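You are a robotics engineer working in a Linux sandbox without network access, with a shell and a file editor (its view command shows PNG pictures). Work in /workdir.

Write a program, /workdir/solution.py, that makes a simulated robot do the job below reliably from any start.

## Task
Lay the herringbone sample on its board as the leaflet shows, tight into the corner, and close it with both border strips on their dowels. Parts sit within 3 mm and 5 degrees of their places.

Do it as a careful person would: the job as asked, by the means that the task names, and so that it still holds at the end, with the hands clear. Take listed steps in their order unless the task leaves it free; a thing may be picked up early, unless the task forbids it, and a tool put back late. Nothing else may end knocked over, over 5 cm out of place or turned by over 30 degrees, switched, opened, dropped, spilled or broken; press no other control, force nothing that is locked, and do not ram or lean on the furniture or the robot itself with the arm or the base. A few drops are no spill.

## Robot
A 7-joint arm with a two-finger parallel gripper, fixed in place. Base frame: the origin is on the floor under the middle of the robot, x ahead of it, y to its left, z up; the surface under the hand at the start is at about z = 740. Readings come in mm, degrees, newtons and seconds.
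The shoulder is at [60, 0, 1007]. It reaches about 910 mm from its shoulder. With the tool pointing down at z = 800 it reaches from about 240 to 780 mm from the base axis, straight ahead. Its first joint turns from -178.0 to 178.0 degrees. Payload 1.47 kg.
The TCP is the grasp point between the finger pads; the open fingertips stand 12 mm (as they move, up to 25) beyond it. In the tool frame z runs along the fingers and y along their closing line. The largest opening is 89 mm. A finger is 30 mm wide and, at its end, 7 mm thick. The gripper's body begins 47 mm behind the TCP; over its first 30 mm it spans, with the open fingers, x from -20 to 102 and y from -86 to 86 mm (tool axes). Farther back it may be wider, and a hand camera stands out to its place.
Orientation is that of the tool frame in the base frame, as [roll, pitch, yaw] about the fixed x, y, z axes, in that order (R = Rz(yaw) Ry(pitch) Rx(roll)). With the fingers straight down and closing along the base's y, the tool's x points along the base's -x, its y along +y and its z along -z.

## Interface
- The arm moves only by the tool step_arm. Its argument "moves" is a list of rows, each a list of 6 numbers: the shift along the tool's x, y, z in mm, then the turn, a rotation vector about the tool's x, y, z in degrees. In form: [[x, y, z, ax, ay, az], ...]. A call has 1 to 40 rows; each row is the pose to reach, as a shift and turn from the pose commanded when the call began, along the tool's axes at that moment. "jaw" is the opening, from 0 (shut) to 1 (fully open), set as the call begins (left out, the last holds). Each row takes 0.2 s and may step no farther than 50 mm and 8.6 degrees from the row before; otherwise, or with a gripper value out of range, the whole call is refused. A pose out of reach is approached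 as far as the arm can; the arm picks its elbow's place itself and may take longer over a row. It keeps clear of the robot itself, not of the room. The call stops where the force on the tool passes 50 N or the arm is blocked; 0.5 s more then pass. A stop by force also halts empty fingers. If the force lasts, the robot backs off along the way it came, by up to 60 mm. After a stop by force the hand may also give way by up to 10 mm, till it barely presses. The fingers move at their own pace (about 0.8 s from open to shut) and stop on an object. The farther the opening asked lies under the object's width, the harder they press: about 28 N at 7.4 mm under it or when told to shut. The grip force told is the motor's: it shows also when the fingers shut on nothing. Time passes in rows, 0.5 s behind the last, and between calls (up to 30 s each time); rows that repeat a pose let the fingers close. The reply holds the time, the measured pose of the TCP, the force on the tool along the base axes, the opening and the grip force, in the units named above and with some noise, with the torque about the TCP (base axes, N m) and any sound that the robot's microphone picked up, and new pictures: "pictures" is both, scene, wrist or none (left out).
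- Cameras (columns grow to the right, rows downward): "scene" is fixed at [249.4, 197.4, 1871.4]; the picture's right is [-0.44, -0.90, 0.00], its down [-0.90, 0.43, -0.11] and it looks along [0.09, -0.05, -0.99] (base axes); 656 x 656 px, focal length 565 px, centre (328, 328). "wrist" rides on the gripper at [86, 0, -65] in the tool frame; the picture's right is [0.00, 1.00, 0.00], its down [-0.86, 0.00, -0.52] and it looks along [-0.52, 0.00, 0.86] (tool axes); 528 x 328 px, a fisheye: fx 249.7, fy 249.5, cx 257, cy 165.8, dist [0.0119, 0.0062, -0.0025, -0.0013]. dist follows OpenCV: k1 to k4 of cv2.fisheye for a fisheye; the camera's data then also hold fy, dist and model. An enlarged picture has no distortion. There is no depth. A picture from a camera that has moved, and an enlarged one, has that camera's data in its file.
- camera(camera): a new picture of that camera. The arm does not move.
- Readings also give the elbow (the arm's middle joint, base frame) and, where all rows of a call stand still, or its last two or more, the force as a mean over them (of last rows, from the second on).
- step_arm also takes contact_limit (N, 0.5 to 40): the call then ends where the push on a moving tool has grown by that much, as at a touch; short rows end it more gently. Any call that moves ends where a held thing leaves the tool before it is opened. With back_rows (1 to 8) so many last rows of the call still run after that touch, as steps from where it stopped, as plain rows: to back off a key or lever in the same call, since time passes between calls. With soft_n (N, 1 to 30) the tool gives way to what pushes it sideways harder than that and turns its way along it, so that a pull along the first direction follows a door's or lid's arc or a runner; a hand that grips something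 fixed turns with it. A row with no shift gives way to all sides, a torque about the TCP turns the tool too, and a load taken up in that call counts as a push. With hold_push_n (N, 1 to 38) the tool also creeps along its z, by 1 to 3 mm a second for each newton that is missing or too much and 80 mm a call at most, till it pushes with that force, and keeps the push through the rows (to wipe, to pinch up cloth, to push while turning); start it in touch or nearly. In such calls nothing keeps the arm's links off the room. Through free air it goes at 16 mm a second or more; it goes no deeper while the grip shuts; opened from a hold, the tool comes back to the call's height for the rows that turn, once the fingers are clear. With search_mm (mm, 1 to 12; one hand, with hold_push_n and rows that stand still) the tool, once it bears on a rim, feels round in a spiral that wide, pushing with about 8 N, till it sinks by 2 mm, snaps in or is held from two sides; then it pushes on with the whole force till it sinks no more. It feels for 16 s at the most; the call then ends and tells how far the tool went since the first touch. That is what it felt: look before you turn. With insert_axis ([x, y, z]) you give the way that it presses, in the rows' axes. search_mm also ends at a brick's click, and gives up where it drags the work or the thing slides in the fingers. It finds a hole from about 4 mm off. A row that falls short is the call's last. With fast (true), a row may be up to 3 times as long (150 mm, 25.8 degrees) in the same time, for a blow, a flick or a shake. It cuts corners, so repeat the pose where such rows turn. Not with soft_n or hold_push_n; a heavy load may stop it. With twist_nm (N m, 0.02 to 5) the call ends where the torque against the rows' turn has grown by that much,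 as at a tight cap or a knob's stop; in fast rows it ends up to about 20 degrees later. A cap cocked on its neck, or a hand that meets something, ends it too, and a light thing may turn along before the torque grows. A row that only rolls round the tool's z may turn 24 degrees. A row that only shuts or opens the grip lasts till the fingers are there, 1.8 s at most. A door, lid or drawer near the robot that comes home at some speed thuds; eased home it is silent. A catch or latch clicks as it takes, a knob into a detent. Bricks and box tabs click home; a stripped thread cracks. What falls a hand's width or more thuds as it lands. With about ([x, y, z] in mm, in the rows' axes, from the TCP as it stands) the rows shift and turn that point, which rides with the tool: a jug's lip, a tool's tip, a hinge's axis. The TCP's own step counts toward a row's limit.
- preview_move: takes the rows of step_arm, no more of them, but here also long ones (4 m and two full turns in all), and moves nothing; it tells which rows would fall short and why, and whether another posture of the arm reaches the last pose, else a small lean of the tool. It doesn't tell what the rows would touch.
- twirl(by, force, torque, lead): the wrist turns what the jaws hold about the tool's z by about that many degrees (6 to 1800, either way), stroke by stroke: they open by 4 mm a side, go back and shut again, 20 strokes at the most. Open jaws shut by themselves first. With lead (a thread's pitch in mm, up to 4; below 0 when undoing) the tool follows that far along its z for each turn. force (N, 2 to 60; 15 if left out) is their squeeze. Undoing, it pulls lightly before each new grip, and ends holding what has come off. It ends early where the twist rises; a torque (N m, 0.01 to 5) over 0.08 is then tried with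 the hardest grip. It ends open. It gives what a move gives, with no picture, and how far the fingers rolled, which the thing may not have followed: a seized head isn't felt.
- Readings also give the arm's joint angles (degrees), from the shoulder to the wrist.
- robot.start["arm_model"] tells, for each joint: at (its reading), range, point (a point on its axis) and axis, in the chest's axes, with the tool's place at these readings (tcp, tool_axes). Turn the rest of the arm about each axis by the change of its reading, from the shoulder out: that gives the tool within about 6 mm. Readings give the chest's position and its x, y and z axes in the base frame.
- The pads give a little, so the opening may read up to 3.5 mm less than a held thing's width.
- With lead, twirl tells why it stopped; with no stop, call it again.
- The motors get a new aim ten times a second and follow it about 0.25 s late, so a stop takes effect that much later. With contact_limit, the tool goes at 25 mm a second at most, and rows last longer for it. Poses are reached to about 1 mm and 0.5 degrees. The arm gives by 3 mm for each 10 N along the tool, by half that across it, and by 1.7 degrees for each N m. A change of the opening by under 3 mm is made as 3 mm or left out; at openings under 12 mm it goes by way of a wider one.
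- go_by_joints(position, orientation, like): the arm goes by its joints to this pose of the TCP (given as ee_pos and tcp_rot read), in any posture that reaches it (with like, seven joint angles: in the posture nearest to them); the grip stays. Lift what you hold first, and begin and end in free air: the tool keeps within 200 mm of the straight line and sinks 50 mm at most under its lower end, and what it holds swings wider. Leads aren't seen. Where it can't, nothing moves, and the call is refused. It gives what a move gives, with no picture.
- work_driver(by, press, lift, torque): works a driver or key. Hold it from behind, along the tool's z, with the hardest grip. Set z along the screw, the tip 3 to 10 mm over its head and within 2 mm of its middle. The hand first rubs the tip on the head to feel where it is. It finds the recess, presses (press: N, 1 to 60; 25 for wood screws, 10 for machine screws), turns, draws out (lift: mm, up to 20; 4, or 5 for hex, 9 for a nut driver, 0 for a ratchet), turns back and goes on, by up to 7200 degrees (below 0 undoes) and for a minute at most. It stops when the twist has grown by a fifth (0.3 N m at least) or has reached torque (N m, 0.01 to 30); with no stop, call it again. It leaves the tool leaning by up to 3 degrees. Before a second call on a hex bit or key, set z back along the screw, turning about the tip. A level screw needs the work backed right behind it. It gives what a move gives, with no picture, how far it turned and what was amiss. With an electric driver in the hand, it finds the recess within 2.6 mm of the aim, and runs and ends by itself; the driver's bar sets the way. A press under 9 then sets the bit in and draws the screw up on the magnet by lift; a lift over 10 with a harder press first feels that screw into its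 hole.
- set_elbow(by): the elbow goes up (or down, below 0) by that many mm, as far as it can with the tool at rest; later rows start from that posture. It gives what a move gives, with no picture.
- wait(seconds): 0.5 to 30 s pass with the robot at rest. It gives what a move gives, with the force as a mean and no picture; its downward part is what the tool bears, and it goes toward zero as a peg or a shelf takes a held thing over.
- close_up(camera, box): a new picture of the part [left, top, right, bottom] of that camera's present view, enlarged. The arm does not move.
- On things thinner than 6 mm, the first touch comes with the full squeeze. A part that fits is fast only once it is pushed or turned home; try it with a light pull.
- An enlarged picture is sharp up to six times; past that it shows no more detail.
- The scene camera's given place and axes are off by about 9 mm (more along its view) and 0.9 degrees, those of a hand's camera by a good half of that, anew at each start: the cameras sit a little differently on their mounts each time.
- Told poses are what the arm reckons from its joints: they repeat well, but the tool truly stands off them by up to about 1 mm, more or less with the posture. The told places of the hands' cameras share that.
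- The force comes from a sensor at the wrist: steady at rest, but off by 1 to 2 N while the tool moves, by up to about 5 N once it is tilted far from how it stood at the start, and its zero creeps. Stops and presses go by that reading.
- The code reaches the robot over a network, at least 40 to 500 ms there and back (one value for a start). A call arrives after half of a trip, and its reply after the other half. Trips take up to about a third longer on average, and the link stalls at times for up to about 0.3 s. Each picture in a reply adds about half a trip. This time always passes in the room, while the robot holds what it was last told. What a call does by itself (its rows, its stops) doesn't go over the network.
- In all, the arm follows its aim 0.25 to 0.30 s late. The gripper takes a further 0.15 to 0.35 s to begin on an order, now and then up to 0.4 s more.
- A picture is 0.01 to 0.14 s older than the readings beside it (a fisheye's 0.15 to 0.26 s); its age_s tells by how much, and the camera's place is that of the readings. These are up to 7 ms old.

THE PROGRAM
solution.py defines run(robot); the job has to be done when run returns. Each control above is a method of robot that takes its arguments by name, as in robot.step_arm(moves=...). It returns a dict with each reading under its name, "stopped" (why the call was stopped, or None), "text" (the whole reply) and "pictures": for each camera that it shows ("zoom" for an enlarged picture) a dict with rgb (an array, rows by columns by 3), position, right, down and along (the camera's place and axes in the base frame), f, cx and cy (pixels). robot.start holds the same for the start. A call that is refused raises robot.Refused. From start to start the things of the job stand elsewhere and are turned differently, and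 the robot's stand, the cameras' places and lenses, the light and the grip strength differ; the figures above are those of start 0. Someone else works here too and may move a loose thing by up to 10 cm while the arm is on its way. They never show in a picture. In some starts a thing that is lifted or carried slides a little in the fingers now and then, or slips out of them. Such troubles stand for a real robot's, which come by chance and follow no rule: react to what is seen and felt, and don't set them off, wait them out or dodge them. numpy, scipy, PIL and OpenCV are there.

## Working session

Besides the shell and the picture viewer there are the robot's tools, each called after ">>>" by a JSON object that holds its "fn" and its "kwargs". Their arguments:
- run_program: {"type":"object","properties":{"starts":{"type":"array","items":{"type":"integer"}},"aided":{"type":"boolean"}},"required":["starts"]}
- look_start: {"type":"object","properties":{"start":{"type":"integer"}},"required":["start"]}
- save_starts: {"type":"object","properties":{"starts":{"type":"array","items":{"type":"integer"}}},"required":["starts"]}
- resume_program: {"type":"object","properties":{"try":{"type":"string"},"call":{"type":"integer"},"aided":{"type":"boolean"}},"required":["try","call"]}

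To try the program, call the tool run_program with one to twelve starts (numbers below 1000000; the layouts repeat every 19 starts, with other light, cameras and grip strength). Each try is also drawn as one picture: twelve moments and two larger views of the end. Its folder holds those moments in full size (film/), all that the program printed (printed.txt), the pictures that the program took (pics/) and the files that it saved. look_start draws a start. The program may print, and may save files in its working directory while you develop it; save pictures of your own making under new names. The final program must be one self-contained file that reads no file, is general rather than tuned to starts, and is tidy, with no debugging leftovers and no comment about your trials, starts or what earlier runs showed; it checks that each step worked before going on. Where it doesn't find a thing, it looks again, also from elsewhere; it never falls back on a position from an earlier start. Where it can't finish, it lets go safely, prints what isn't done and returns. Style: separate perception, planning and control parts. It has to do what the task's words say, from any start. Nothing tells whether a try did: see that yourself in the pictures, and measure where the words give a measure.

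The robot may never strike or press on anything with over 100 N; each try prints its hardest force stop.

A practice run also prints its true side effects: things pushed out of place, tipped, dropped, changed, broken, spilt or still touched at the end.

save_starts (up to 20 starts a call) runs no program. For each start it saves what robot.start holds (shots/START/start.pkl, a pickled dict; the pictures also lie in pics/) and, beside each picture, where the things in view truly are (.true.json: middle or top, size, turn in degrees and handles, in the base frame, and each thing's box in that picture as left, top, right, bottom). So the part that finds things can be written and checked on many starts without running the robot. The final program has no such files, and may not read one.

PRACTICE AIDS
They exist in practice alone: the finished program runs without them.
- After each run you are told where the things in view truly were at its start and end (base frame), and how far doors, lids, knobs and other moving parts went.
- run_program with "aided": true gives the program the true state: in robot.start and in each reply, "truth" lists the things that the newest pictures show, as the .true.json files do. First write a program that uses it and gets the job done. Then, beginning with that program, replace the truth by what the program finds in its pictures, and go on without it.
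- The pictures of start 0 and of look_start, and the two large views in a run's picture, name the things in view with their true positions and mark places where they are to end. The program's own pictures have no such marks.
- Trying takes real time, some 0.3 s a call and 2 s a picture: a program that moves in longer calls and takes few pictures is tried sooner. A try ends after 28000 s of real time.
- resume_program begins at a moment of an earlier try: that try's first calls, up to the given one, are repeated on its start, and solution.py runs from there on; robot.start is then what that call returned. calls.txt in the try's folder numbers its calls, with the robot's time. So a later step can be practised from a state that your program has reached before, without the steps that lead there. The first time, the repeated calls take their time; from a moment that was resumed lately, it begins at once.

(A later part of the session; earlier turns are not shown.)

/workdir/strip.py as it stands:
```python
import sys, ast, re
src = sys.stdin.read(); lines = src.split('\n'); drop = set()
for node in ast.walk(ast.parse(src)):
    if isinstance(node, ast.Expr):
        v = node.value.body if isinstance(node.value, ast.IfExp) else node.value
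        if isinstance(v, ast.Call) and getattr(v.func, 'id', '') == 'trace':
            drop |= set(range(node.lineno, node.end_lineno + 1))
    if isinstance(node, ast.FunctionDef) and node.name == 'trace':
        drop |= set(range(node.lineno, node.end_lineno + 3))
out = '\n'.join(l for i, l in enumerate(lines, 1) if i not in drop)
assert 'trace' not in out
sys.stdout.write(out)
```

>>> {"fn": "run_program", "kwargs": {"starts": [5,8,11], "aided": true}}

```text
start 5: the program ran to its end; ended at 2303 s after 1340 calls; force stops 0; side effects: none; picture: runs/024_start5/film.png
truly, at the start (base frame, mm): long oak block middle [298.0, 355.0, 749.0], turned -107.0 degrees; square walnut block middle [315.0, -215.0, 749.0], turned 144.0 degrees; long walnut block middle [290.0, -432.0, 749.0], turned -89.0 degrees; long oak block middle [393.0, 410.0, 749.0], turned -109.0 degrees; square oak block middle [690.0, 221.0, 749.0], turned 22.0 degrees; short walnut block middle [312.0, -312.0, 749.0], turned -84.0 degrees; long walnut block middle [384.0, -457.0, 749.0], turned -84.0 degrees; long oak block middle [442.0, 254.0, 749.0], turned -92.0 degrees; short oak block middle [380.0, 249.0, 749.0], turned -78.0 degrees; long walnut block middle [466.0, -299.0, 749.0], turned 64.0 degrees; long walnut block middle [528.0, -481.0, 749.0], turned -83.0 degrees; long oak block middle [499.0, 424.0, 749.0], turned 101.0 degrees; short walnut block middle [382.0, -313.0, 749.0], turned -90.0 degrees; short oak block middle [301.0, 165.0, 749.0], turned 6.0 degrees; square walnut block middle [638.0, -158.0, 749.0], turned 172.0 degrees; square oak block middle [503.0, 228.0, 749.0], turned 4.0 degrees
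truly, at the end (base frame, mm): long oak block middle [516.0, 1.0, 761.0], turned -90.0 degrees; square walnut block middle [556.0, -39.0, 761.0], turned 90.0 degrees; long walnut block middle [476.0, 81.0, 761.0], turned 0.0 degrees; long oak block middle [556.0, 41.0, 761.0], turned -90.0 degrees; square oak block middle [357.0, -118.0, 761.0], turned -90.0 degrees; short walnut block middle [536.0, -79.0, 761.0], turned 0.0 degrees; long walnut block middle [437.0, 41.0, 761.0], turned 0.0 degrees; long oak block middle [476.0, -39.0, 761.0], turned 90.0 degrees; short oak block middle [397.0, -98.0, 761.0], turned 90.0 degrees; long walnut block middle [516.0, -118.0, 761.0], turned 180.0 degrees; long walnut block middle [397.0, 1.0, 761.0], turned 0.0 degrees; long oak block middle [436.0, -79.0, 761.0], turned -90.0 degrees; short walnut block middle [377.0, -39.0, 761.0], turned 0.0 degrees; short oak block middle [357.0, 61.0, 761.0], turned 90.0 degrees; square walnut block middle [357.0, -78.0, 761.0], turned 180.0 degrees; square oak block middle [397.0, 81.0, 761.0], turned 90.0 degrees
Taking stock again: the fingers missed the long oak block.
Taking stock again: INJECTED slip of the long walnut block.
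Taking stock again: the long walnut block is not where it was.
Taking stock again: INJECTED slip of the square walnut block.
Taking stock again: INJECTED slip of the square oak block.
Taking stock again: INJECTED slip of the long oak block.
Taking stock again: INJECTED slip of the long walnut block.
Taking stock again: the fingers missed the long oak block.
Taking stock again: INJECTED slip of the long oak block.
Taking stock again: INJECTED slip of the short oak block.
Taking stock again: INJECTED slip of the square walnut block.
Taking stock again: INJECTED slip of the square oak block.
Taking stock again: the near border strip would not go onto its dowels.
Taking stock again: the near border strip would not go onto its dowels.
Taking stock again: the near border strip would not go onto its dowels.
Taking stock again: the near border strip would not go onto its dowels.
Taking stock again: INJECTED slip of the border strip.
The sample is laid and closed with both border strips.
calls 1340 cpu 83

start 8: the program ran to its end; ended at 2015 s after 1220 calls; force stops 0; side effects: none; picture: runs/024_start8/film.png
truly, at the start (base frame, mm): long oak block middle [339.0, 398.0, 749.0], turned -82.0 degrees; square walnut block middle [544.0, -589.0, 749.0], turned -26.0 degrees; long walnut block middle [336.0, -568.0, 749.0], turned -68.0 degrees; long oak block middle [414.0, 293.0, 749.0], turned -84.0 degrees; square oak block middle [333.0, 142.0, 749.0], turned 105.0 degrees; short walnut block middle [437.0, -306.0, 749.0], turned -103.0 degrees; long walnut block middle [426.0, -441.0, 749.0], turned -76.0 degrees; long oak block middle [501.0, 435.0, 749.0], turned 23.0 degrees; short oak block middle [526.0, 160.0, 749.0], turned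 54.0 degrees; long walnut block middle [509.0, -410.0, 749.0], turned -93.0 degrees; long walnut block middle [586.0, -435.0, 749.0], turned -92.0 degrees; long oak block middle [549.0, 311.0, 749.0], turned -83.0 degrees; short walnut block middle [583.0, -281.0, 749.0], turned -71.0 degrees; short oak block middle [424.0, 135.0, 749.0], turned 87.0 degrees; square walnut block middle [732.0, -344.0, 749.0], turned 42.0 degrees; square oak block middle [646.0, 108.0, 749.0], turned -32.0 degrees
truly, at the end (base frame, mm): long oak block middle [566.0, -49.0, 761.0], turned 90.0 degrees; square walnut block middle [407.0, -128.0, 761.0], turned 179.0 degrees; long walnut block middle [526.0, 31.0, 761.0], turned 0.0 degrees; long oak block middle [526.0, -89.0, 761.0], turned -90.0 degrees; square oak block middle [407.0, -168.0, 761.0], turned 89.0 degrees; short walnut block middle [427.0, -88.0, 761.0], turned 0.0 degrees; long walnut block middle [487.0, -9.0, 761.0], turned 0.0 degrees; long oak block middle [606.0, -9.0, 761.0], turned 90.0 degrees; short oak block middle [446.0, -148.0, 761.0], turned -91.0 degrees; long walnut block middle [447.0, -49.0, 761.0], turned 0.0 degrees; long walnut block middle [565.0, -168.0, 761.0], turned 0.0 degrees; long oak block middle [486.0, -129.0, 761.0], turned 90.0 degrees; short walnut block middle [586.0, -128.0, 761.0], turned 0.0 degrees; short oak block middle [407.0, 11.0, 761.0], turned 90.0 degrees; square walnut block middle [606.0, -89.0, 761.0], turned 180.0 degrees; square oak block middle [447.0, 31.0, 761.0], turned -90.0 degrees
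Taking stock again: INJECTED slip of the long oak block.
Taking stock again: the arm was stopped (stopped in row 12: the held thing left the tool; the commanded pose is now the measured one).
Taking stock again: INJECTED slip of the long walnut block.
Taking stock again: INJECTED slip of the square walnut block.
Taking stock again: the arm was stopped (stopped in row 3: the held thing left the tool; the commanded pose is now the measured one).
Taking stock again: INJECTED slip of the long walnut block.
Taking stock again: INJECTED slip of the short walnut block.
Taking stock again: INJECTED slip of the long oak block.
Taking stock again: the short oak block sits oddly in the fingers.
Taking stock again: INJECTED slip of the short oak block.
Taking stock again: INJECTED slip of the long walnut block.
Taking stock again: INJECTED slip of the short oak block.
Taking stock again: INJECTED slip of the square walnut block.
Taking stock again: the near border strip would not go onto its dowels.
Taking stock again: the near border strip would not go onto its dowels.
Taking stock again: the near border strip would not go onto its dowels.
The sample is laid and closed with both border strips.
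calls 1220 cpu 95

start 11: the program ran to its end; ended at 2330 s after 1293 calls; force stops 0; side effects: none; picture: runs/024_start11/film.png
truly, at the start (base frame, mm): long oak block middle [402.0, 497.0, 749.0], turned -105.0 degrees; square walnut block middle [506.0, -110.0, 749.0], turned -115.0 degrees; long walnut block middle [505.0, -353.0, 749.0], turned -106.0 degrees; long oak block middle [480.0, 436.0, 749.0], turned 88.0 degrees; square oak block middle [496.0, 306.0, 749.0], turned -92.0 degrees; short walnut block middle [386.0, -78.0, 749.0], turned 107.0 degrees; long walnut block middle [776.0, -291.0, 749.0], turned -139.0 degrees; long oak block middle [556.0, 559.0, 749.0], turned 92.0 degrees; short oak block middle [406.0, 277.0, 749.0], turned 48.0 degrees; long walnut block middle [418.0, -262.0, 749.0], turned -94.0 degrees; long walnut block middle [608.0, -318.0, 749.0], turned -102.0 degrees; long oak block middle [640.0, 483.0, 749.0], turned -95.0 degrees; short walnut block middle [531.0, -208.0, 749.0], turned 13.0 degrees; short oak block middle [578.0, 266.0, 749.0], turned 1.0 degrees; square walnut block middle [730.0, -132.0, 749.0], turned -173.0 degrees; square oak block middle [589.0, 371.0, 749.0], turned -82.0 degrees
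truly, at the end (base frame, mm): long oak block middle [616.0, 101.0, 761.0], turned -90.0 degrees; square walnut block middle [457.0, 22.0, 761.0], turned 90.0 degrees; long walnut block middle [536.0, 141.0, 761.0], turned 0.0 degrees; long oak block middle [656.0, 141.0, 761.0], turned 90.0 degrees; square oak block middle [457.0, -18.0, 761.0], turned -90.0 degrees; short walnut block middle [476.0, 61.0, 761.0], turned -180.0 degrees; long walnut block middle [615.0, -18.0, 761.0], turned -180.0 degrees; long oak block middle [576.0, 61.0, 761.0], turned -90.0 degrees; short oak block middle [457.0, 161.0, 761.0], turned 90.0 degrees; long walnut block middle [576.0, 181.0, 761.0], turned 0.0 degrees; long walnut block middle [496.0, 101.0, 761.0], turned 0.0 degrees; long oak block middle [536.0, 22.0, 761.0], turned -90.0 degrees; short walnut block middle [636.0, 22.0, 761.0], turned 0.0 degrees; short oak block middle [496.0, 2.0, 761.0], turned 90.0 degrees; square walnut block middle [656.0, 61.0, 761.0], turned -180.0 degrees; square oak block middle [497.0, 181.0, 761.0], turned -90.0 degrees
Taking stock again: INJECTED slip of the long oak block.
Taking stock again: INJECTED slip of the long walnut block.
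Taking stock again: the long walnut block is not where it was.
Taking stock again: the long walnut block did not come down where it should.
Taking stock again: INJECTED slip of the square walnut block.
Taking stock again: INJECTED slip of the square oak block.
Taking stock again: INJECTED slip of the long walnut block.
Taking stock again: INJECTED slip of the short walnut block.
Taking stock again: INJECTED slip of the long oak block.
Taking stock again: the arm was stopped (stopped in row 5: the held thing left the tool; the commanded pose is now the measured one).
Taking stock again: INJECTED slip of the short oak block.
Taking stock again: INJECTED slip of the long walnut block.
Taking stock again: INJECTED slip of the long walnut block.
Taking stock again: INJECTED slip of the long oak block.
Taking stock again: INJECTED slip of the short walnut block.
Taking stock again: the short walnut block is not where it was.
Taking stock again: the arm was stopped (stopped in row 3: the held thing left the tool; the commanded pose is now the measured one).
Taking stock again: INJECTED slip of the short oak block.
Taking stock again: INJECTED slip of the square walnut block.
Taking stock again: INJECTED slip of the square oak block.
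Taking stock again: INJECTED slip of the border strip.
Taking stock again: the arm was stopped (stopped in row 3: the held thing left the tool; the commanded pose is now the measured one).
Taking stock again: INJECTED slip of the border strip.
Taking stock again: the border strip is not where it was.
Taking stock again: the border strip is not where it was.
Taking stock again: the border strip is not where it was.
Taking stock again: the border strip is not where it was.
Taking stock again: the border strip is not where it was.
Taking stock again: the border strip is not where it was.
The sample is laid and closed with both border strips.
calls 1293 cpu 162
```

```bash
cd /workdir; ls; wc -l src/*; cat build.sh
```

```text
__pycache__
base.py
build.sh
cal.pkl
calls.py
col.py
dev.py
ed.py
geo.py
geo2.py
geo3.py
geo_p.pkl
good_022.py
modes
pics
runs
s016.pkl
shots
solution.py
src
start0
strip.py
t1.py
t2.py
t_board.py
t_hold.py
t_ident.py
t_laid.py
t_plan.py
t_show.py
v
  344 src/a_geometry.py
  646 src/b_perception.py
  369 src/c_planning.py
  118 src/d_control.py
  511 src/e_job.py
   54 src/z_dev.py
 2042 total
#!/bin/bash
# build.sh [final | resume RUN CALL | mode FILE]
cd /workdir
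if [ "$1" = final ]; then cat src/[a-e]_*.py | python3 strip.py > solution.py; else cat src/[a-e]_*.py src/z_dev.py > solution.py; fi
while [ $# -gt 0 ]; do
 if [ "$1" = resume ]; then python3 - "$2" "$3" >> solution.py <<'PY'
import sys,pickle,glob,base64
L=pickle.load(open(sorted(glob.glob('/workdir/runs/*%s*'%sys.argv[1]))[-1]+'/log.pkl','rb'))
print('_STATE = %r'%base64.b64encode(pickle.dumps(L['states'][int(sys.argv[2])])).decode())
PY
 shift 3
 elif [ "$1" = mode ]; then cat "$2" >> solution.py; shift 2
 else shift; fi
done
python3 -m py_compile solution.py && wc -l solution.py
```

```bash
cd /workdir; cat src/a_geometry.py; cat src/e_job.py
```

```text
"""Lay the herringbone sample on its board and close it with the two border strips.

Sections: geometry, the kit, perception, planning, control, the job.
Lengths are in mm and angles in degrees; poses are 4x4 matrices, in the base frame unless named otherwise.
"""
import contextlib
import functools
import itertools
from collections import Counter
from dataclasses import dataclass

import cv2
import numpy as np
from scipy.spatial.transform import Rotation


# ======================================================================================
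# Geometry
# ======================================================================================

CORNER_SIGNS = np.array(list(itertools.product((-1.0, 1.0), repeat=3)))
FAR = 90.0
inverse = np.linalg.inv


def frame(position=(0, 0, 0), axes=np.eye(3)):
    pose = np.eye(4)
    pose[:3, :3], pose[:3, 3] = axes, position
    return pose


def shift(x=0.0, y=0.0, z=0.0):
    return frame((x, y, z))


def turn(x=0.0, y=0.0, z=0.0):
    """The turn by a rotation vector."""
    return frame(axes=Rotation.from_rotvec((x, y, z), degrees=True).as_matrix())


def motion(six):
    """The pose that a shift and a rotation vector stand for."""
    return shift(*six[:3]) @ turn(*six[3:])


def six_of(pose):
    return np.r_[pose[:3, 3], Rotation.from_matrix(pose[:3, :3]).as_rotvec(degrees=True)]


def between(start, end, share):
    return start @ motion(six_of(inverse(start) @ end) * share)


def raised(pose, height):
    return shift(z=height) @ pose


def place(pose, points):
    return np.asarray(points, float) @ pose[:3, :3].T + pose[:3, 3]


def heading(vector):
    return np.degrees(np.arctan2(vector[1], vector[0]))


def wrap(angle, period=360.0):
    return (angle + period / 2) % period - period / 2


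def tilt_of(pose):
    """How far the z axis of a pose is from the vertical, up or down."""
    return np.degrees(np.arccos(min(abs(pose[2, 2]), 1.0)))


@dataclass(eq=False)
class Box:
    pose: np.ndarray
    size: np.ndarray

    @staticmethod
    def spanning(x, y, z):
        limits = np.array([x, y, z], float)
        return Box(frame(limits.mean(1)), np.abs(limits[:, 1] - limits[:, 0]))

    @property
    def centre(self):
        return self.pose[:3, 3]

    def moved(self, pose):
        return Box(pose @ self.pose, self.size)

    def corners(self, margin=0.0):
        return place(self.pose, CORNER_SIGNS * np.maximum(self.size / 2 + margin, 0))

    def hides(self, eye, points):
        """Which of the points lie behind this box as seen from the eye."""
        to_box = inverse(self.pose)
        origin = place(to_box, eye)
        rays = place(to_box, points) - origin + 1e-9
        limits = (np.array([[-0.5], [0.5]]) * (self.size - 0.6) - origin)[:, None] / rays
        enter, leave = limits.min(0).max(1), limits.max(0).min(1)
        return (enter < leave) & (enter < 1) & (leave > 0)


def moved(boxes, pose):
    return [box.moved(pose) for box in boxes]


def lowest(boxes):
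    return min(box.corners()[:, 2].min() for box in boxes)


def clearance(boxes, others):
    """The smallest gap between two sets of boxes (separating axes), up to FAR; negative where they overlap."""
    if not boxes or not others:
        return FAR
    a, b = (np.array([box.pose for box in group]) for group in (boxes, others))
    half_a, half_b = (np.array([box.size / 2 for box in group]) for group in (boxes, others))
    offset = b[None, :, :3, 3] - a[:, None, :3, 3]
    rough = np.linalg.norm(offset, axis=2) - np.linalg.norm(half_a, axis=1)[:, None] - np.linalg.norm(half_b, axis=1)
    i, j = np.nonzero(rough < FAR)
    if not len(i):
        return FAR
    axes_a, axes_b = a[i, :3, :3].transpose(0, 2, 1), b[j, :3, :3].transpose(0, 2, 1)
    crossed = np.cross(axes_a[:, :, None], axes_b[:, None]).reshape(-1, 9, 3)
    axes = np.concatenate([axes_a, axes_b, crossed], 1)
    axes = axes / np.maximum(np.linalg.norm(axes, axis=2, keepdims=True), 1e-6)
    gaps = np.abs(axes @ offset[i, j][:, :, None])
    gaps -= np.abs(axes @ a[i, :3, :3]) @ half_a[i][:, :, None] + np.abs(axes @ b[j, :3, :3]) @ half_b[j][:, :, None]
    return min(FAR, np.where(np.linalg.norm(axes, axis=2) > 0.5, gaps[..., 0], -np.inf).max(1).min())


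# ======================================================================================
# The kit and the hand
#
# Board frame: the origin is the fences' inner corner on the board's top, x runs along the left
# fence (down the leaflet's plan), y along the far fence (to the plan's right), z is up.
# ======================================================================================

TABLE_Z = 740.0
CELL = 40.0
UNDERSIZE = 0.25
THICKNESS = 19.0
EASED_EDGE = 0.2
FIELD = 240.5
PLATE_THICKNESS = 12.0
STRIP_LENGTH, STRIP_WIDTH = 264.0, 24.0
HOLE_OFFSET, HOLE_RADIUS = 90.0, 4.3
DOWEL_HEIGHT = 15.0


@dataclass(frozen=True)
class Kind:
    """A sort of part, with its measures as it lies."""
    wood: str
    length: float
    width: float = CELL
    height: float = THICKNESS

    @property
    def size(self):
        return np.array([self.length, self.width, self.height])

    @property
    def symmetry(self):
        """The smallest turn about the vertical that leaves such a part as it was."""
        return 90 if self.length == self.width else 180

    @property
    def flat(self):
        return Kind(self.wood, *sorted(self.size, reverse=True))

    @property
    def stances(self):
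        """The part lying flat, on its side and, if it is short enough to stand so, on its end."""
        length, width, height = self.flat.size
        sizes = [(length, width, height), (length, height, width)] + [(width, height, length)] * int(length == 2 * CELL)
        return [Kind(self.wood, *map(float, size)) for size in sizes]

    def __str__(self):
        if self.wood == 'cherry':
            return 'border strip'
        return '%s %s block' % (('square', 'short', 'long')[round(self.flat.length / CELL) - 1], self.wood)


STRIP = Kind('cherry', STRIP_LENGTH, STRIP_WIDTH)


@dataclass(eq=False)
class Slot:
    """The place of one part in the board frame, and the way along x and y into the corner that it is laid against."""
    name: str
    kind: Kind
    pose: np.ndarray
    inward: tuple = (-1, -1)


def block_slot(wood, cells, row, column):
    """Oak runs along the rows of the plan and walnut down its columns."""
    extent = np.array([1, cells] if wood == 'oak' else [cells, 1])
    centre = (np.array([row, column]) + extent / 2) * (CELL - UNDERSIZE)
    kind = Kind(wood, cells * CELL)
    pose = shift(*centre, THICKNESS / 2) @ turn(z=90 if wood == 'oak' else 0)
    return Slot('%s at row %d, column %d' % (kind, row + 1, column + 1), kind, pose)


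# The leaflet's steps 2 to 5 as (wood, cells, row, column), each ordered from the corner outward.
LEAFLET_STEPS = (
    (('oak', 3, 0, 0), ('walnut', 3, 1, 0), ('walnut', 1, 0, 3), ('oak', 3, 1, 1)),
    (('oak', 1, 4, 0), ('walnut', 3, 2, 1), ('walnut', 2, 0, 4), ('oak', 3, 2, 2)),
    (('oak', 2, 5, 0), ('walnut', 3, 3, 2), ('walnut', 3, 0, 5), ('oak', 3, 3, 3)),
    (('walnut', 2, 4, 3), ('oak', 2, 4, 4), ('walnut', 1, 5, 4), ('oak', 1, 5, 5)),
)
BLOCK_SLOTS = [block_slot(*entry) for step in LEAFLET_STEPS for entry in step]
STRIP_SLOTS = [
    Slot('near border strip', STRIP, shift(253.3, 133.0, THICKNESS / 2) @ turn(z=90)),
    Slot('right border strip', STRIP, shift(108.6, 253.4, THICKNESS / 2), (1, -1)),
]
SLOTS = BLOCK_SLOTS + STRIP_SLOTS
KIT = [slot.kind for slot in SLOTS]
DOWEL_PLACES = [place(slot.pose, (side * HOLE_OFFSET, 0, 0))[:2] for slot in STRIP_SLOTS for side in (-1, 1)]

PLATE = Box.spanning((-30, FIELD + 30), (-30, FIELD + 30), (-PLATE_THICKNESS, 0))
FENCES = [Box.spanning((-STRIP_WIDTH, 0), (-STRIP_WIDTH, FIELD), (0, THICKNESS)),
          Box.spanning((0, FIELD + STRIP_WIDTH), (-STRIP_WIDTH, 0), (0, THICKNESS))]
DOWELS = [Box.spanning((x - 4, x + 4), (y - 4, y + 4), (0, DOWEL_HEIGHT)) for x, y in DOWEL_PLACES]
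TABS = [Box.spanning(x, (FIELD / 2 - 12, FIELD / 2 + 12), (-PLATE_THICKNESS, -4))
        for x in ((-51, -30), (FIELD + 30, FIELD + 51))]

# Leaflet frame: the origin is the middle of its lower edge and x points from its face to its back.
LEAFLET_WIDTH = 420.0
LEAFLET_BOXES = [Box.spanning((0, 150), (-215, 215), (0, 305)).moved(turn(y=27)),
                 Box.spanning((120, 260), (-215, 215), (0, 200))]

SHOULDER = np.array([60.0, 0.0, 1007.0])
WRIST_TO_TCP = 246.8
COLUMN = Box.spanning((-100, 125), (-70, 70), (600, 1080))

MAX_OPENING = 89.0
FINGER_HALF_WIDTH = 15.0
CAMERA_IN_TOOL = frame((86, 0, -65)) @ turn(y=-31.1) @ turn(z=90)
FISHEYE_FOCAL, FISHEYE_CENTRE, FISHEYE_SIZE = 249.7, np.array([257.0, 165.8]), np.array([528, 328])


def fingertip(opening):
    """How far the fingertips stand beyond the TCP; they swing on an arc."""
    return float(np.interp(opening, (0, 18, 27, 40, 53, 71, 89), (24.4, 25.3, 25.0, 24.1, 22.6, 18.5, 12.4)))


def finger_boxes(opening):
    """Both fingers in the tool frame: the thin plate, the rib on its back and the knuckle."""
    tip, inner = fingertip(opening), opening / 2
    pieces = ((FINGER_HALF_WIDTH, 6.8, (tip - 40, tip)), (8.5, 13.6, (tip - 40, tip - 7.5)),
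              (13.5, 17.0, (-47, tip - 37)))
    return [Box.spanning((-half, half), (side * inner, side * (inner + thickness)), z)
            for half, thickness, z in pieces for side in (-1, 1)]


def link_boxes(opening):
    """The links that carry the fingers, in the tool frame."""
    span = 54 + 0.37 * opening
    return [Box.spanning((-9, 9), (side * opening / 2, side * span), (-80, fingertip(opening) - 52))
            for side in (-1, 1)]


PALM = Box.spanning((-28, 28), (-53, 53), (-62, -47))
BODY_BOXES = [Box.spanning((-40, 40), (-55, 55), (-300, -62)),
              Box.spanning((-57, -30), (-25, 25), (-119, -79)),
              Box.spanning((35, 109), (-22, 22), (-125, -60))]


def hand_boxes(opening):
    return finger_boxes(opening) + link_boxes(opening) + [PALM] + BODY_BOXES


@dataclass(eq=False)
class Part:
    """A block or strip and where it was last seen; slot is set once it has been laid."""
    kind: Kind
    pose: np.ndarray
    slot: Slot = None

    @property
    def box(self):
        return Box(self.pose, self.kind.size)

    @property
    def astray(self):
        """Whether it is anything but flat on the table."""
        return self.kind != self.kind.flat or self.box.corners()[:, 2].max() > TABLE_Z + THICKNESS + 4


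class World:
    """What is known of the table."""

    def __init__(self, board):
        self.board = board
        self.table = np.empty((0, 2), np.float32)
        self.leaflet = None
        self.parts = []
        self.failed_grasps = []

    @property
    def middle(self):
        return place(self.board, (FIELD / 2, FIELD / 2, 0))

    def on_table(self, points, margin=0.0):
        """Whether all the points lie this far inside the outline of the table's top."""
        return all(cv2.pointPolygonTest(self.table, (float(x), float(y)), True) >= margin for x, y, _ in points)

    def forget(self, part):
        self.parts = [other for other in self.parts if other is not part]

    def missing(self):
        """The kinds of the parts whose places aren't known."""
        return list((Counter(KIT) - Counter(part.kind.flat for part in self.parts)).elements())

    def loose(self):
        return [part for part in self.parts if part.slot is None]

    def laid(self):
        return [part for part in self.parts if part.slot is not None]

    def open_slots(self):
        return [slot for slot in SLOTS if all(part.slot is not slot for part in self.parts)]

    def board_boxes(self):
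        return moved([PLATE] + FENCES + DOWELS + TABS, self.board)

    def leaflet_boxes(self):
        return [] if self.leaflet is None else moved(LEAFLET_BOXES, self.leaflet)

    def part_boxes(self, without=None):
        return [part.box for part in self.parts if part is not without]

    def obstacles(self, without=None):
        return self.board_boxes() + self.part_boxes(without)

    def tall_things(self):
        return self.leaflet_boxes() + [COLUMN]

    def top(self, without=None):
        """The height of the highest part or fence."""
        return max(box.corners()[:, 2].max() for box in self.obstacles(without))


# ======================================================================================
# The job
# ======================================================================================

class Failure(Exception):
    """The job can't be finished."""


def trace(*words):
    print(*words)


class Job:
    """The steps of the job.

    part is the one being worked on. While it is carried, held is its pose in the tool frame,
    and held_askew the pose that it would have if the closing jaws hadn't turned it.
    """
    STEPS_PER_SLOT = 16

    def __init__(self, robot):
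        self.arm = Arm(robot)
        self.world = None
        self.part = None
        self.held = None
        self.held_askew = None

    # ------------------------------------------------------------ getting about and looking

    @property
    def load(self):
        return None if self.held is None else self.part

    def obstacles(self):
        return [COLUMN] if self.world is None else self.world.obstacles(self.load) + self.world.tall_things()

    def carried(self, opening):
        return hand_boxes(opening) if self.load is None else load_boxes(self.load.kind, self.held, opening)

    def clear_of_table(self, tool):
        """The pose, raised if need be so that the hand and its load pass over all parts."""
        top = TABLE_Z + 60 if self.world is None else self.world.top(self.load)
        clear = lifted_to(tool, self.carried(min(self.arm.opening, 40)), top + CARRY_CLEARANCE)
        return clear if clear[2, 3] > tool[2, 3] else tool

    def travel(self, goal, jaw=None):
        """Rises clear of the parts and goes to the goal."""
        start = self.clear_of_table(self.arm.aim)
        if start[2, 3] > self.arm.aim[2, 3] + 3:
            self.arm.follow([start])
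        self.arm.raise_elbow()
        route = plan_route(start, goal, self.carried(max(self.arm.opening, jaw or 0)), self.obstacles())
        if route is None:
            raise Setback('there is no free way for the hand')
        self.arm.follow(route, jaw)

    def untwist(self):
        if self.arm.twisted:
            self.travel(from_polar((400, polar(self.arm.tool)[1], TABLE_Z + 280, 0, 0, 0)))
            self.arm.unfold(self.arm.aim)

    def look_at(self, point, distance, yaw=0.0, slant=0.0, around=None):
        """A list with a view of the point, or an empty one if the camera can't get there."""
        tool = plan_look(point, distance, yaw, slant, self.obstacles())
        if tool is None:
            return []
        try:
            self.untwist()
            self.travel(tool, MAX_OPENING)
        except Setback as setback:
            print('Leaving out a view: %s.' % setback)
            return []
        return [self.arm.picture(around)]
< truncated lines 420-534 >
... trace('width', arm.opening)
            raise Setback('the fingers missed the %s' % part.kind)
        world.failed_grasps.pop()
        self.held, self.held_askew = held_poses(arm.tool, part.pose)
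        arm.follow([self.clear_of_table(arm.aim)])
        return True

    def check_hold(self):
        """Measures how the part sits in the fingers."""
        arm, kind = self.arm, self.load.kind
        if abs(arm.opening - kind.width) > 4:
            raise Setback('the %s slipped out' % kind)
        expected = Part(kind, arm.tool @ self.held)
        view = arm.picture(expected.box.corners(15), of_load=True)
        fit = fit_load(view, expected, Part(kind, arm.tool @ self.held_askew))
        if fit is None:
            raise Setback('the %s sits oddly in the fingers' % kind)
        trace('  hold', six_of(inverse(expected.pose) @ fit.pose), round(fit.support, 2), arm.opening)
        self.held = inverse(arm.tool) @ fit.pose

    def carry_to(self, plan):
        """Carries the load over the pose that plan gives for its hold; that pose, or None if there is none."""
        for _ in range(4):
            tool, held = plan(), self.held
            if tool is None:
                return None
            self.travel(self.clear_of_table(tool))
            self.check_hold()
            if np.linalg.norm(six_of(inverse(held) @ self.held)) < 2.5:
                return tool @ held @ inverse(self.held)
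        raise Setback('the %s keeps sliding in the fingers' % self.load.kind)

    def let_go(self):
        self.arm.grip(self.load.kind.width + RELEASE_MARGIN)
        self.held = None

    def put_down(self, tool):
        """Lowers the load till it stands and lets go."""
        arm, part = self.arm, self.load
        arm.follow([self.clear_of_table(tool)])
        arm.feel(raised(tool, -3), 4, slow=7)
        height = arm.tool[2, 3] - tool[2, 3]
        trace('  down', arm.stopped is not None, round(height, 1), six_of(inverse(tool) @ arm.tool))
        if height > 8.5 or abs(arm.opening - part.kind.width) > 4:
            raise Setback('the %s did not come down where it should' % part.kind)
        part.pose = laid_flat(arm.tool @ self.held, (tool @ self.held)[2, 3])
        self.let_go()

    def park(self):
        """Puts the load flat on a free spot of the table."""
        arm, part, near = self.arm, self.load, self.arm.tool[:3, 3]
        tool = self.carry_to(lambda: plan_parking(self.world, part, self.held, near))
        if tool is None:
            raise Setback('there is no free spot for the %s' % part.kind)
        trace('  park', six_of(tool @ self.held))
        self.put_down(tool)
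        if part.kind != part.kind.flat:
            arm.follow(arm.line(arm.aim, arm.aim @ shift(z=-25), 5))
            self.find_again()

    def drag(self, part):
        """Draws a part that the fingers can't get around to where there is more room."""
        arm, self.part = self.arm, part
        plan = plan_drag(self.world, part)
        if plan is None:
            raise Failure('the %s can be neither taken nor moved' % part.kind)
        press, way = plan
        trace('  drag', part.kind, six_of(part.pose), way)
        self.travel(self.clear_of_table(raised(press, 20)), 0)
        arm.grip(0)
        if arm.feel(raised(press, -8), 3, slow=16):
            arm.wipe(way, 7)
        self.find_again()

    # ------------------------------------------------------------ laying

    def push(self, push):
        arm = self.arm
        fingers = finger_boxes(push.opening)
        level = self.world.board[2, 3] + THICKNESS + 7
        if abs(arm.jaw - push.opening) > 1 or np.linalg.norm(arm.aim[:3, 3] - push.start[:3, 3]) > 200:
            self.travel(self.clear_of_table(push.start), push.opening)
            arm.grip(push.opening)
        arm.follow([lifted_to(arm.aim, fingers, level)] * 2 + [lifted_to(push.start, fingers, level)])
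        if arm.feel(push.start, 6):
            raise Setback('a finger landed on something on the board')
        way = push.end[:3, 3] - push.start[:3, 3]
        way /= np.linalg.norm(way)
        arm.feel(shift(*way * 7) @ push.end if push.home else push.end, 6, slow=9 if push.home else 0)
        trace('  push', push.home, arm.stopped is not None, round((arm.tool[:3, 3] - push.end[:3, 3]) @ way, 1), arm.force, push.opening, polar(push.end)[3:])
        arm.follow([shift(*way * (way @ (arm.tool[:3, 3] - arm.aim[:3, 3]) - 4)) @ arm.aim])

    def push_home(self, part, slot, pushes):
        self.part = part
        for push in pushes:
            self.push(push)
        part.pose = self.world.board @ slot.pose
        self.check_laid(part, slot)

    def look_at_laid(self, part):
        """The fit of a part that should be in its slot, from a close look or a second one; or None."""
        point, yaw = place(part.pose, (0, 0, THICKNESS / 2)), heading(self.arm.tool[:, 0])
        for distance, turn_by, slant in ((190, 0, -20), (170, -np.copysign(70, yaw), 0)):
            fit = fit_laid(self.look_at(point, distance, yaw + turn_by, slant, part.box.corners(30)), self.world, part)
            if fit is not None:
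                return fit
        return None

    def check_laid(self, part, slot):
        """Books a part as laid if a look shows it in its slot."""
        fit = self.look_at_laid(part)
        if fit is None:
            raise Setback('the %s is not in its place' % slot.name)
        trace('  laid', slot.name, *offset_from(self.world, slot, fit.pose), round(fit.support, 2))
        if in_slot(self.world, slot, fit.pose, 2.0):
            part.slot = slot
        else:
            part.pose = fit.pose

    def inspect(self, play):
        """Looks over the board, closely where in doubt; the parts that are out by more than play, with fit or None."""
        world = self.world

        def out(part, fit):
            return fit is None or not in_slot(world, part.slot, fit.pose, play)

        views = [view for yaw in (-45, 45) for view in self.look_at(world.middle, 300, yaw, -8)]
        fits = {part: self.look_at_laid(part) for part in world.laid() if out(part, fit_laid(views, world, part))}
        trace('  inspect', [(SLOTS.index(p.slot), fit and offset_from(world, p.slot, fit.pose)[0][:2], fit and round(float(fit.support), 2)) for p, fit in fits.items()])
        return {part: fit for part, fit in fits.items() if out(part, fit)}

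    def tighten(self):
        """Pushes back the outer blocks that stand out, so that the strips have room."""
        world = self.world
        for part, fit in self.inspect(2.0).items():
            if fit is not None and part.kind != STRIP:
                for axis, gap in enumerate(offset_from(world, part.slot, fit.pose)[0][:2]):
                    push = gap > 2.0 and plan_push(world, part, Box(fit.pose, part.kind.size), axis, gap, True, 0)
                    if push:
                        self.push(push)

    def lower_strip(self, tool, clear):
        """Lowers the held strip toward the seated pose as far as the fingers can go; whether the dowels went in.

        It first sinks to just above the dowels a little way off, where its end is clear of the neighbour.
        """
        arm = self.arm
        beside = shift(*clear) @ raised(tool, DOWEL_HEIGHT + 2.5)
        arm.follow([raised(beside, 8)])
        if arm.feel(beside, 3, slow=8):
            beside = raised(beside, arm.tool[2, 3] - beside[2, 3] + 1.5)
            arm.follow([beside])
        above = shift(*-clear) @ beside
        arm.follow(arm.line(beside, above, 2.0))
        trace('  above', round(above[2, 3] - tool[2, 3], 1), six_of(inverse(above) @ arm.tool), arm.force, arm.torque * 10)
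        torque = arm.torque
        deepest = lifted_to(tool, finger_boxes(STRIP_WIDTH), self.world.board[2, 3] + THICKNESS + 0.7)
        for depth in (raised(tool, DOWEL_HEIGHT - 4), deepest):
            touched = arm.feel(depth, 10, slow=10)
            trace('  seat', touched, six_of(inverse(tool) @ arm.tool), arm.force, (arm.torque - torque) * 10)
            if touched or abs((arm.torque - torque) @ tool[:3, 1]) > 0.2:
                return False
        return True

    def thread_strip(self, slot):
        """Feels for the dowels with the held strip, first at its place and then in rings around it."""
        arm, world = self.arm, self.world
        outward = -world.board[:3, :2] * slot.inward
        for offset in DOWEL_SEARCH:
            tool = plan_seating(world, self.held, slot)
            if tool is None:
                break
            if self.lower_strip(shift(*outward @ offset) @ tool, outward @ (3, 3)):
                return
            arm.follow([self.clear_of_table(arm.aim)])
            self.check_hold()
        raise Setback('the %s would not go onto its dowels' % slot.name)

    def press_strip(self, part, slot):
        """Presses a strip down in its middle and near both dowels, and feels that it lies flat."""
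        arm, self.part = self.arm, part
        attitude = turn(z=heading(arm.tool[:, 0])) @ DOWN
        for along in (0, -0.8 * HOLE_OFFSET, 0.8 * HOLE_OFFSET):
            top = place(part.pose, (along, 0, THICKNESS / 2))
            press = lifted_to(shift(*top) @ attitude, finger_boxes(0), top[2])
            self.travel(raised(press, 20), 0)
            arm.grip(0)
            for force in (12, 35):
                arm.feel(raised(press, -14), force, slow=26)
                height = arm.tool[2, 3] - press[2, 3]
                trace('  press', force, arm.stopped is not None, round(height, 1), arm.force)
                if height < 1.5:
                    break
            if along and height > 2.2:
                raise Setback('the %s would not go down' % slot.name)
        self.check_laid(part, slot)

    def seat_strip(self, slot):
        part = self.load
        self.thread_strip(slot)
        part.pose = self.world.board @ slot.pose
        self.let_go()
        self.press_strip(part, slot)

    def lay_load(self, slot):
        """Takes the load to its slot, or parks it to take it anew if it can't be laid as it is held."""
        if slot.kind == STRIP:
            tool = self.carry_to(lambda: plan_seating(self.world, self.held, slot))
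            return self.park() if tool is None else self.seat_strip(slot)
        tool = self.carry_to(lambda: plan_set_down(self.world, self.load, self.held, slot))
        return self.park() if tool is None else self.put_down(tool)

    def advance(self, slot):
        """Does the next thing that brings a part into this slot."""
        world = self.world
        parts = [part for part in world.loose() if part.kind == slot.kind]
        for part in parts:
            if slot.kind == STRIP and in_slot(world, slot, part.pose, 3.0):
                return self.press_strip(part, slot)
            pushes = slot.kind != STRIP and plan_pushes(world, part, part.pose, slot, heading(self.arm.tool[:, 0]))
            if pushes:
                return self.push_home(part, slot, pushes)
        wanted = [part for part in world.loose() if part.astray] or parts
        if not wanted:
            return self.find_parts(self.survey(np.random.uniform(-150, 80)))
        if slot.kind == STRIP and not any(part.astray for part in wanted):
            self.tighten()
        choice = plan_grasp(world, wanted)
        if choice is not None and choice[0] in parts:
            choice = plan_grasp(world, parts_in_the_way(world, choice[0], slot)) or choice
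        choice = choice or plan_grasp(world, neighbours(world, wanted))
        if choice is None:
            return self.drag(wanted[0])
        if self.pick(*choice):
            return self.lay_load(slot) if choice[0] in parts else self.park()
        return None

    # ------------------------------------------------------------ after a setback

    def empty_hand(self):
        """Sets down gently whatever the hand still holds, and lets go."""
        arm = self.arm
        if self.load is not None:
            arm.grip(0)
            if arm.opening > 5:
                with contextlib.suppress(Setback):
                    arm.follow([raised(arm.aim, 30)])
                    tool = plan_parking(self.world, self.load, self.held, arm.tool[:3, 3])
                    if tool is not None:
                        self.travel(raised(self.clear_of_table(tool), 30))
                arm.grip(0)
            if arm.opening > 5:
                arm.feel(lifted_to(arm.aim, finger_boxes(arm.opening), TABLE_Z + 2), 4)
            self.part.pose, self.held = arm.tool @ self.held, None
        if arm.jaw == 0 and arm.opening > 5:
            arm.grip(min(arm.opening + 10, MAX_OPENING))

    def withdraw(self):
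        """Draws the empty hand up and away from the parts."""
        arm = self.arm
        back = arm.aim @ shift(z=-15)
        arm.follow([back, raised(back, max(TABLE_Z + 130 - back[2, 3], 0))])

    def find_again(self):
        """Looks for the part that was being worked on: around its last known place, then all over the table."""
        self.withdraw()
        if self.part is not None and self.part.slot is None:
            self.world.forget(self.part)
            self.search_around(self.part.box.centre)
        if self.world.missing():
            self.find_parts(self.survey())

    def recover(self):
        for _ in range(3):
            with contextlib.suppress(Setback):
                self.empty_hand()
                return self.find_again()
        raise Failure('the hand could not get free')

    # ------------------------------------------------------------ the whole

    def lay_all(self):
        steps = Counter()
        while self.world.open_slots():
            slot = self.world.open_slots()[0]
            steps[slot] += 1
            trace(slot.name, steps[slot])
            if steps[slot] > self.STEPS_PER_SLOT:
                raise Failure('the %s would not go into its place' % slot.name)
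            try:
                self.advance(slot)
            except Setback as setback:
                print('Taking stock again: %s.' % setback)
                self.recover()

    def undone(self):
        """The slots that are open or, by a last look, don't hold their part."""
        world = self.world
        if world is None or world.open_slots():
            return SLOTS if world is None else world.open_slots()
        return [part.slot for part in self.inspect(3.0)]

    def leave(self):
        with contextlib.suppress(Setback):
            self.empty_hand()
        with contextlib.suppress(Setback):
            self.withdraw()


def run(robot):
    job = Job(robot)
    try:
        job.set_up()
        job.lay_all()
    except (Failure, Setback) as reason:
        print('Stopping: %s.' % reason)
    job.leave()
    undone = job.undone()
    if undone:
        print('Not done, or not seen in place: %s.' % '; '.join(slot.name for slot in undone))
    else:
        print('The sample is laid and closed with both border strips.')
```

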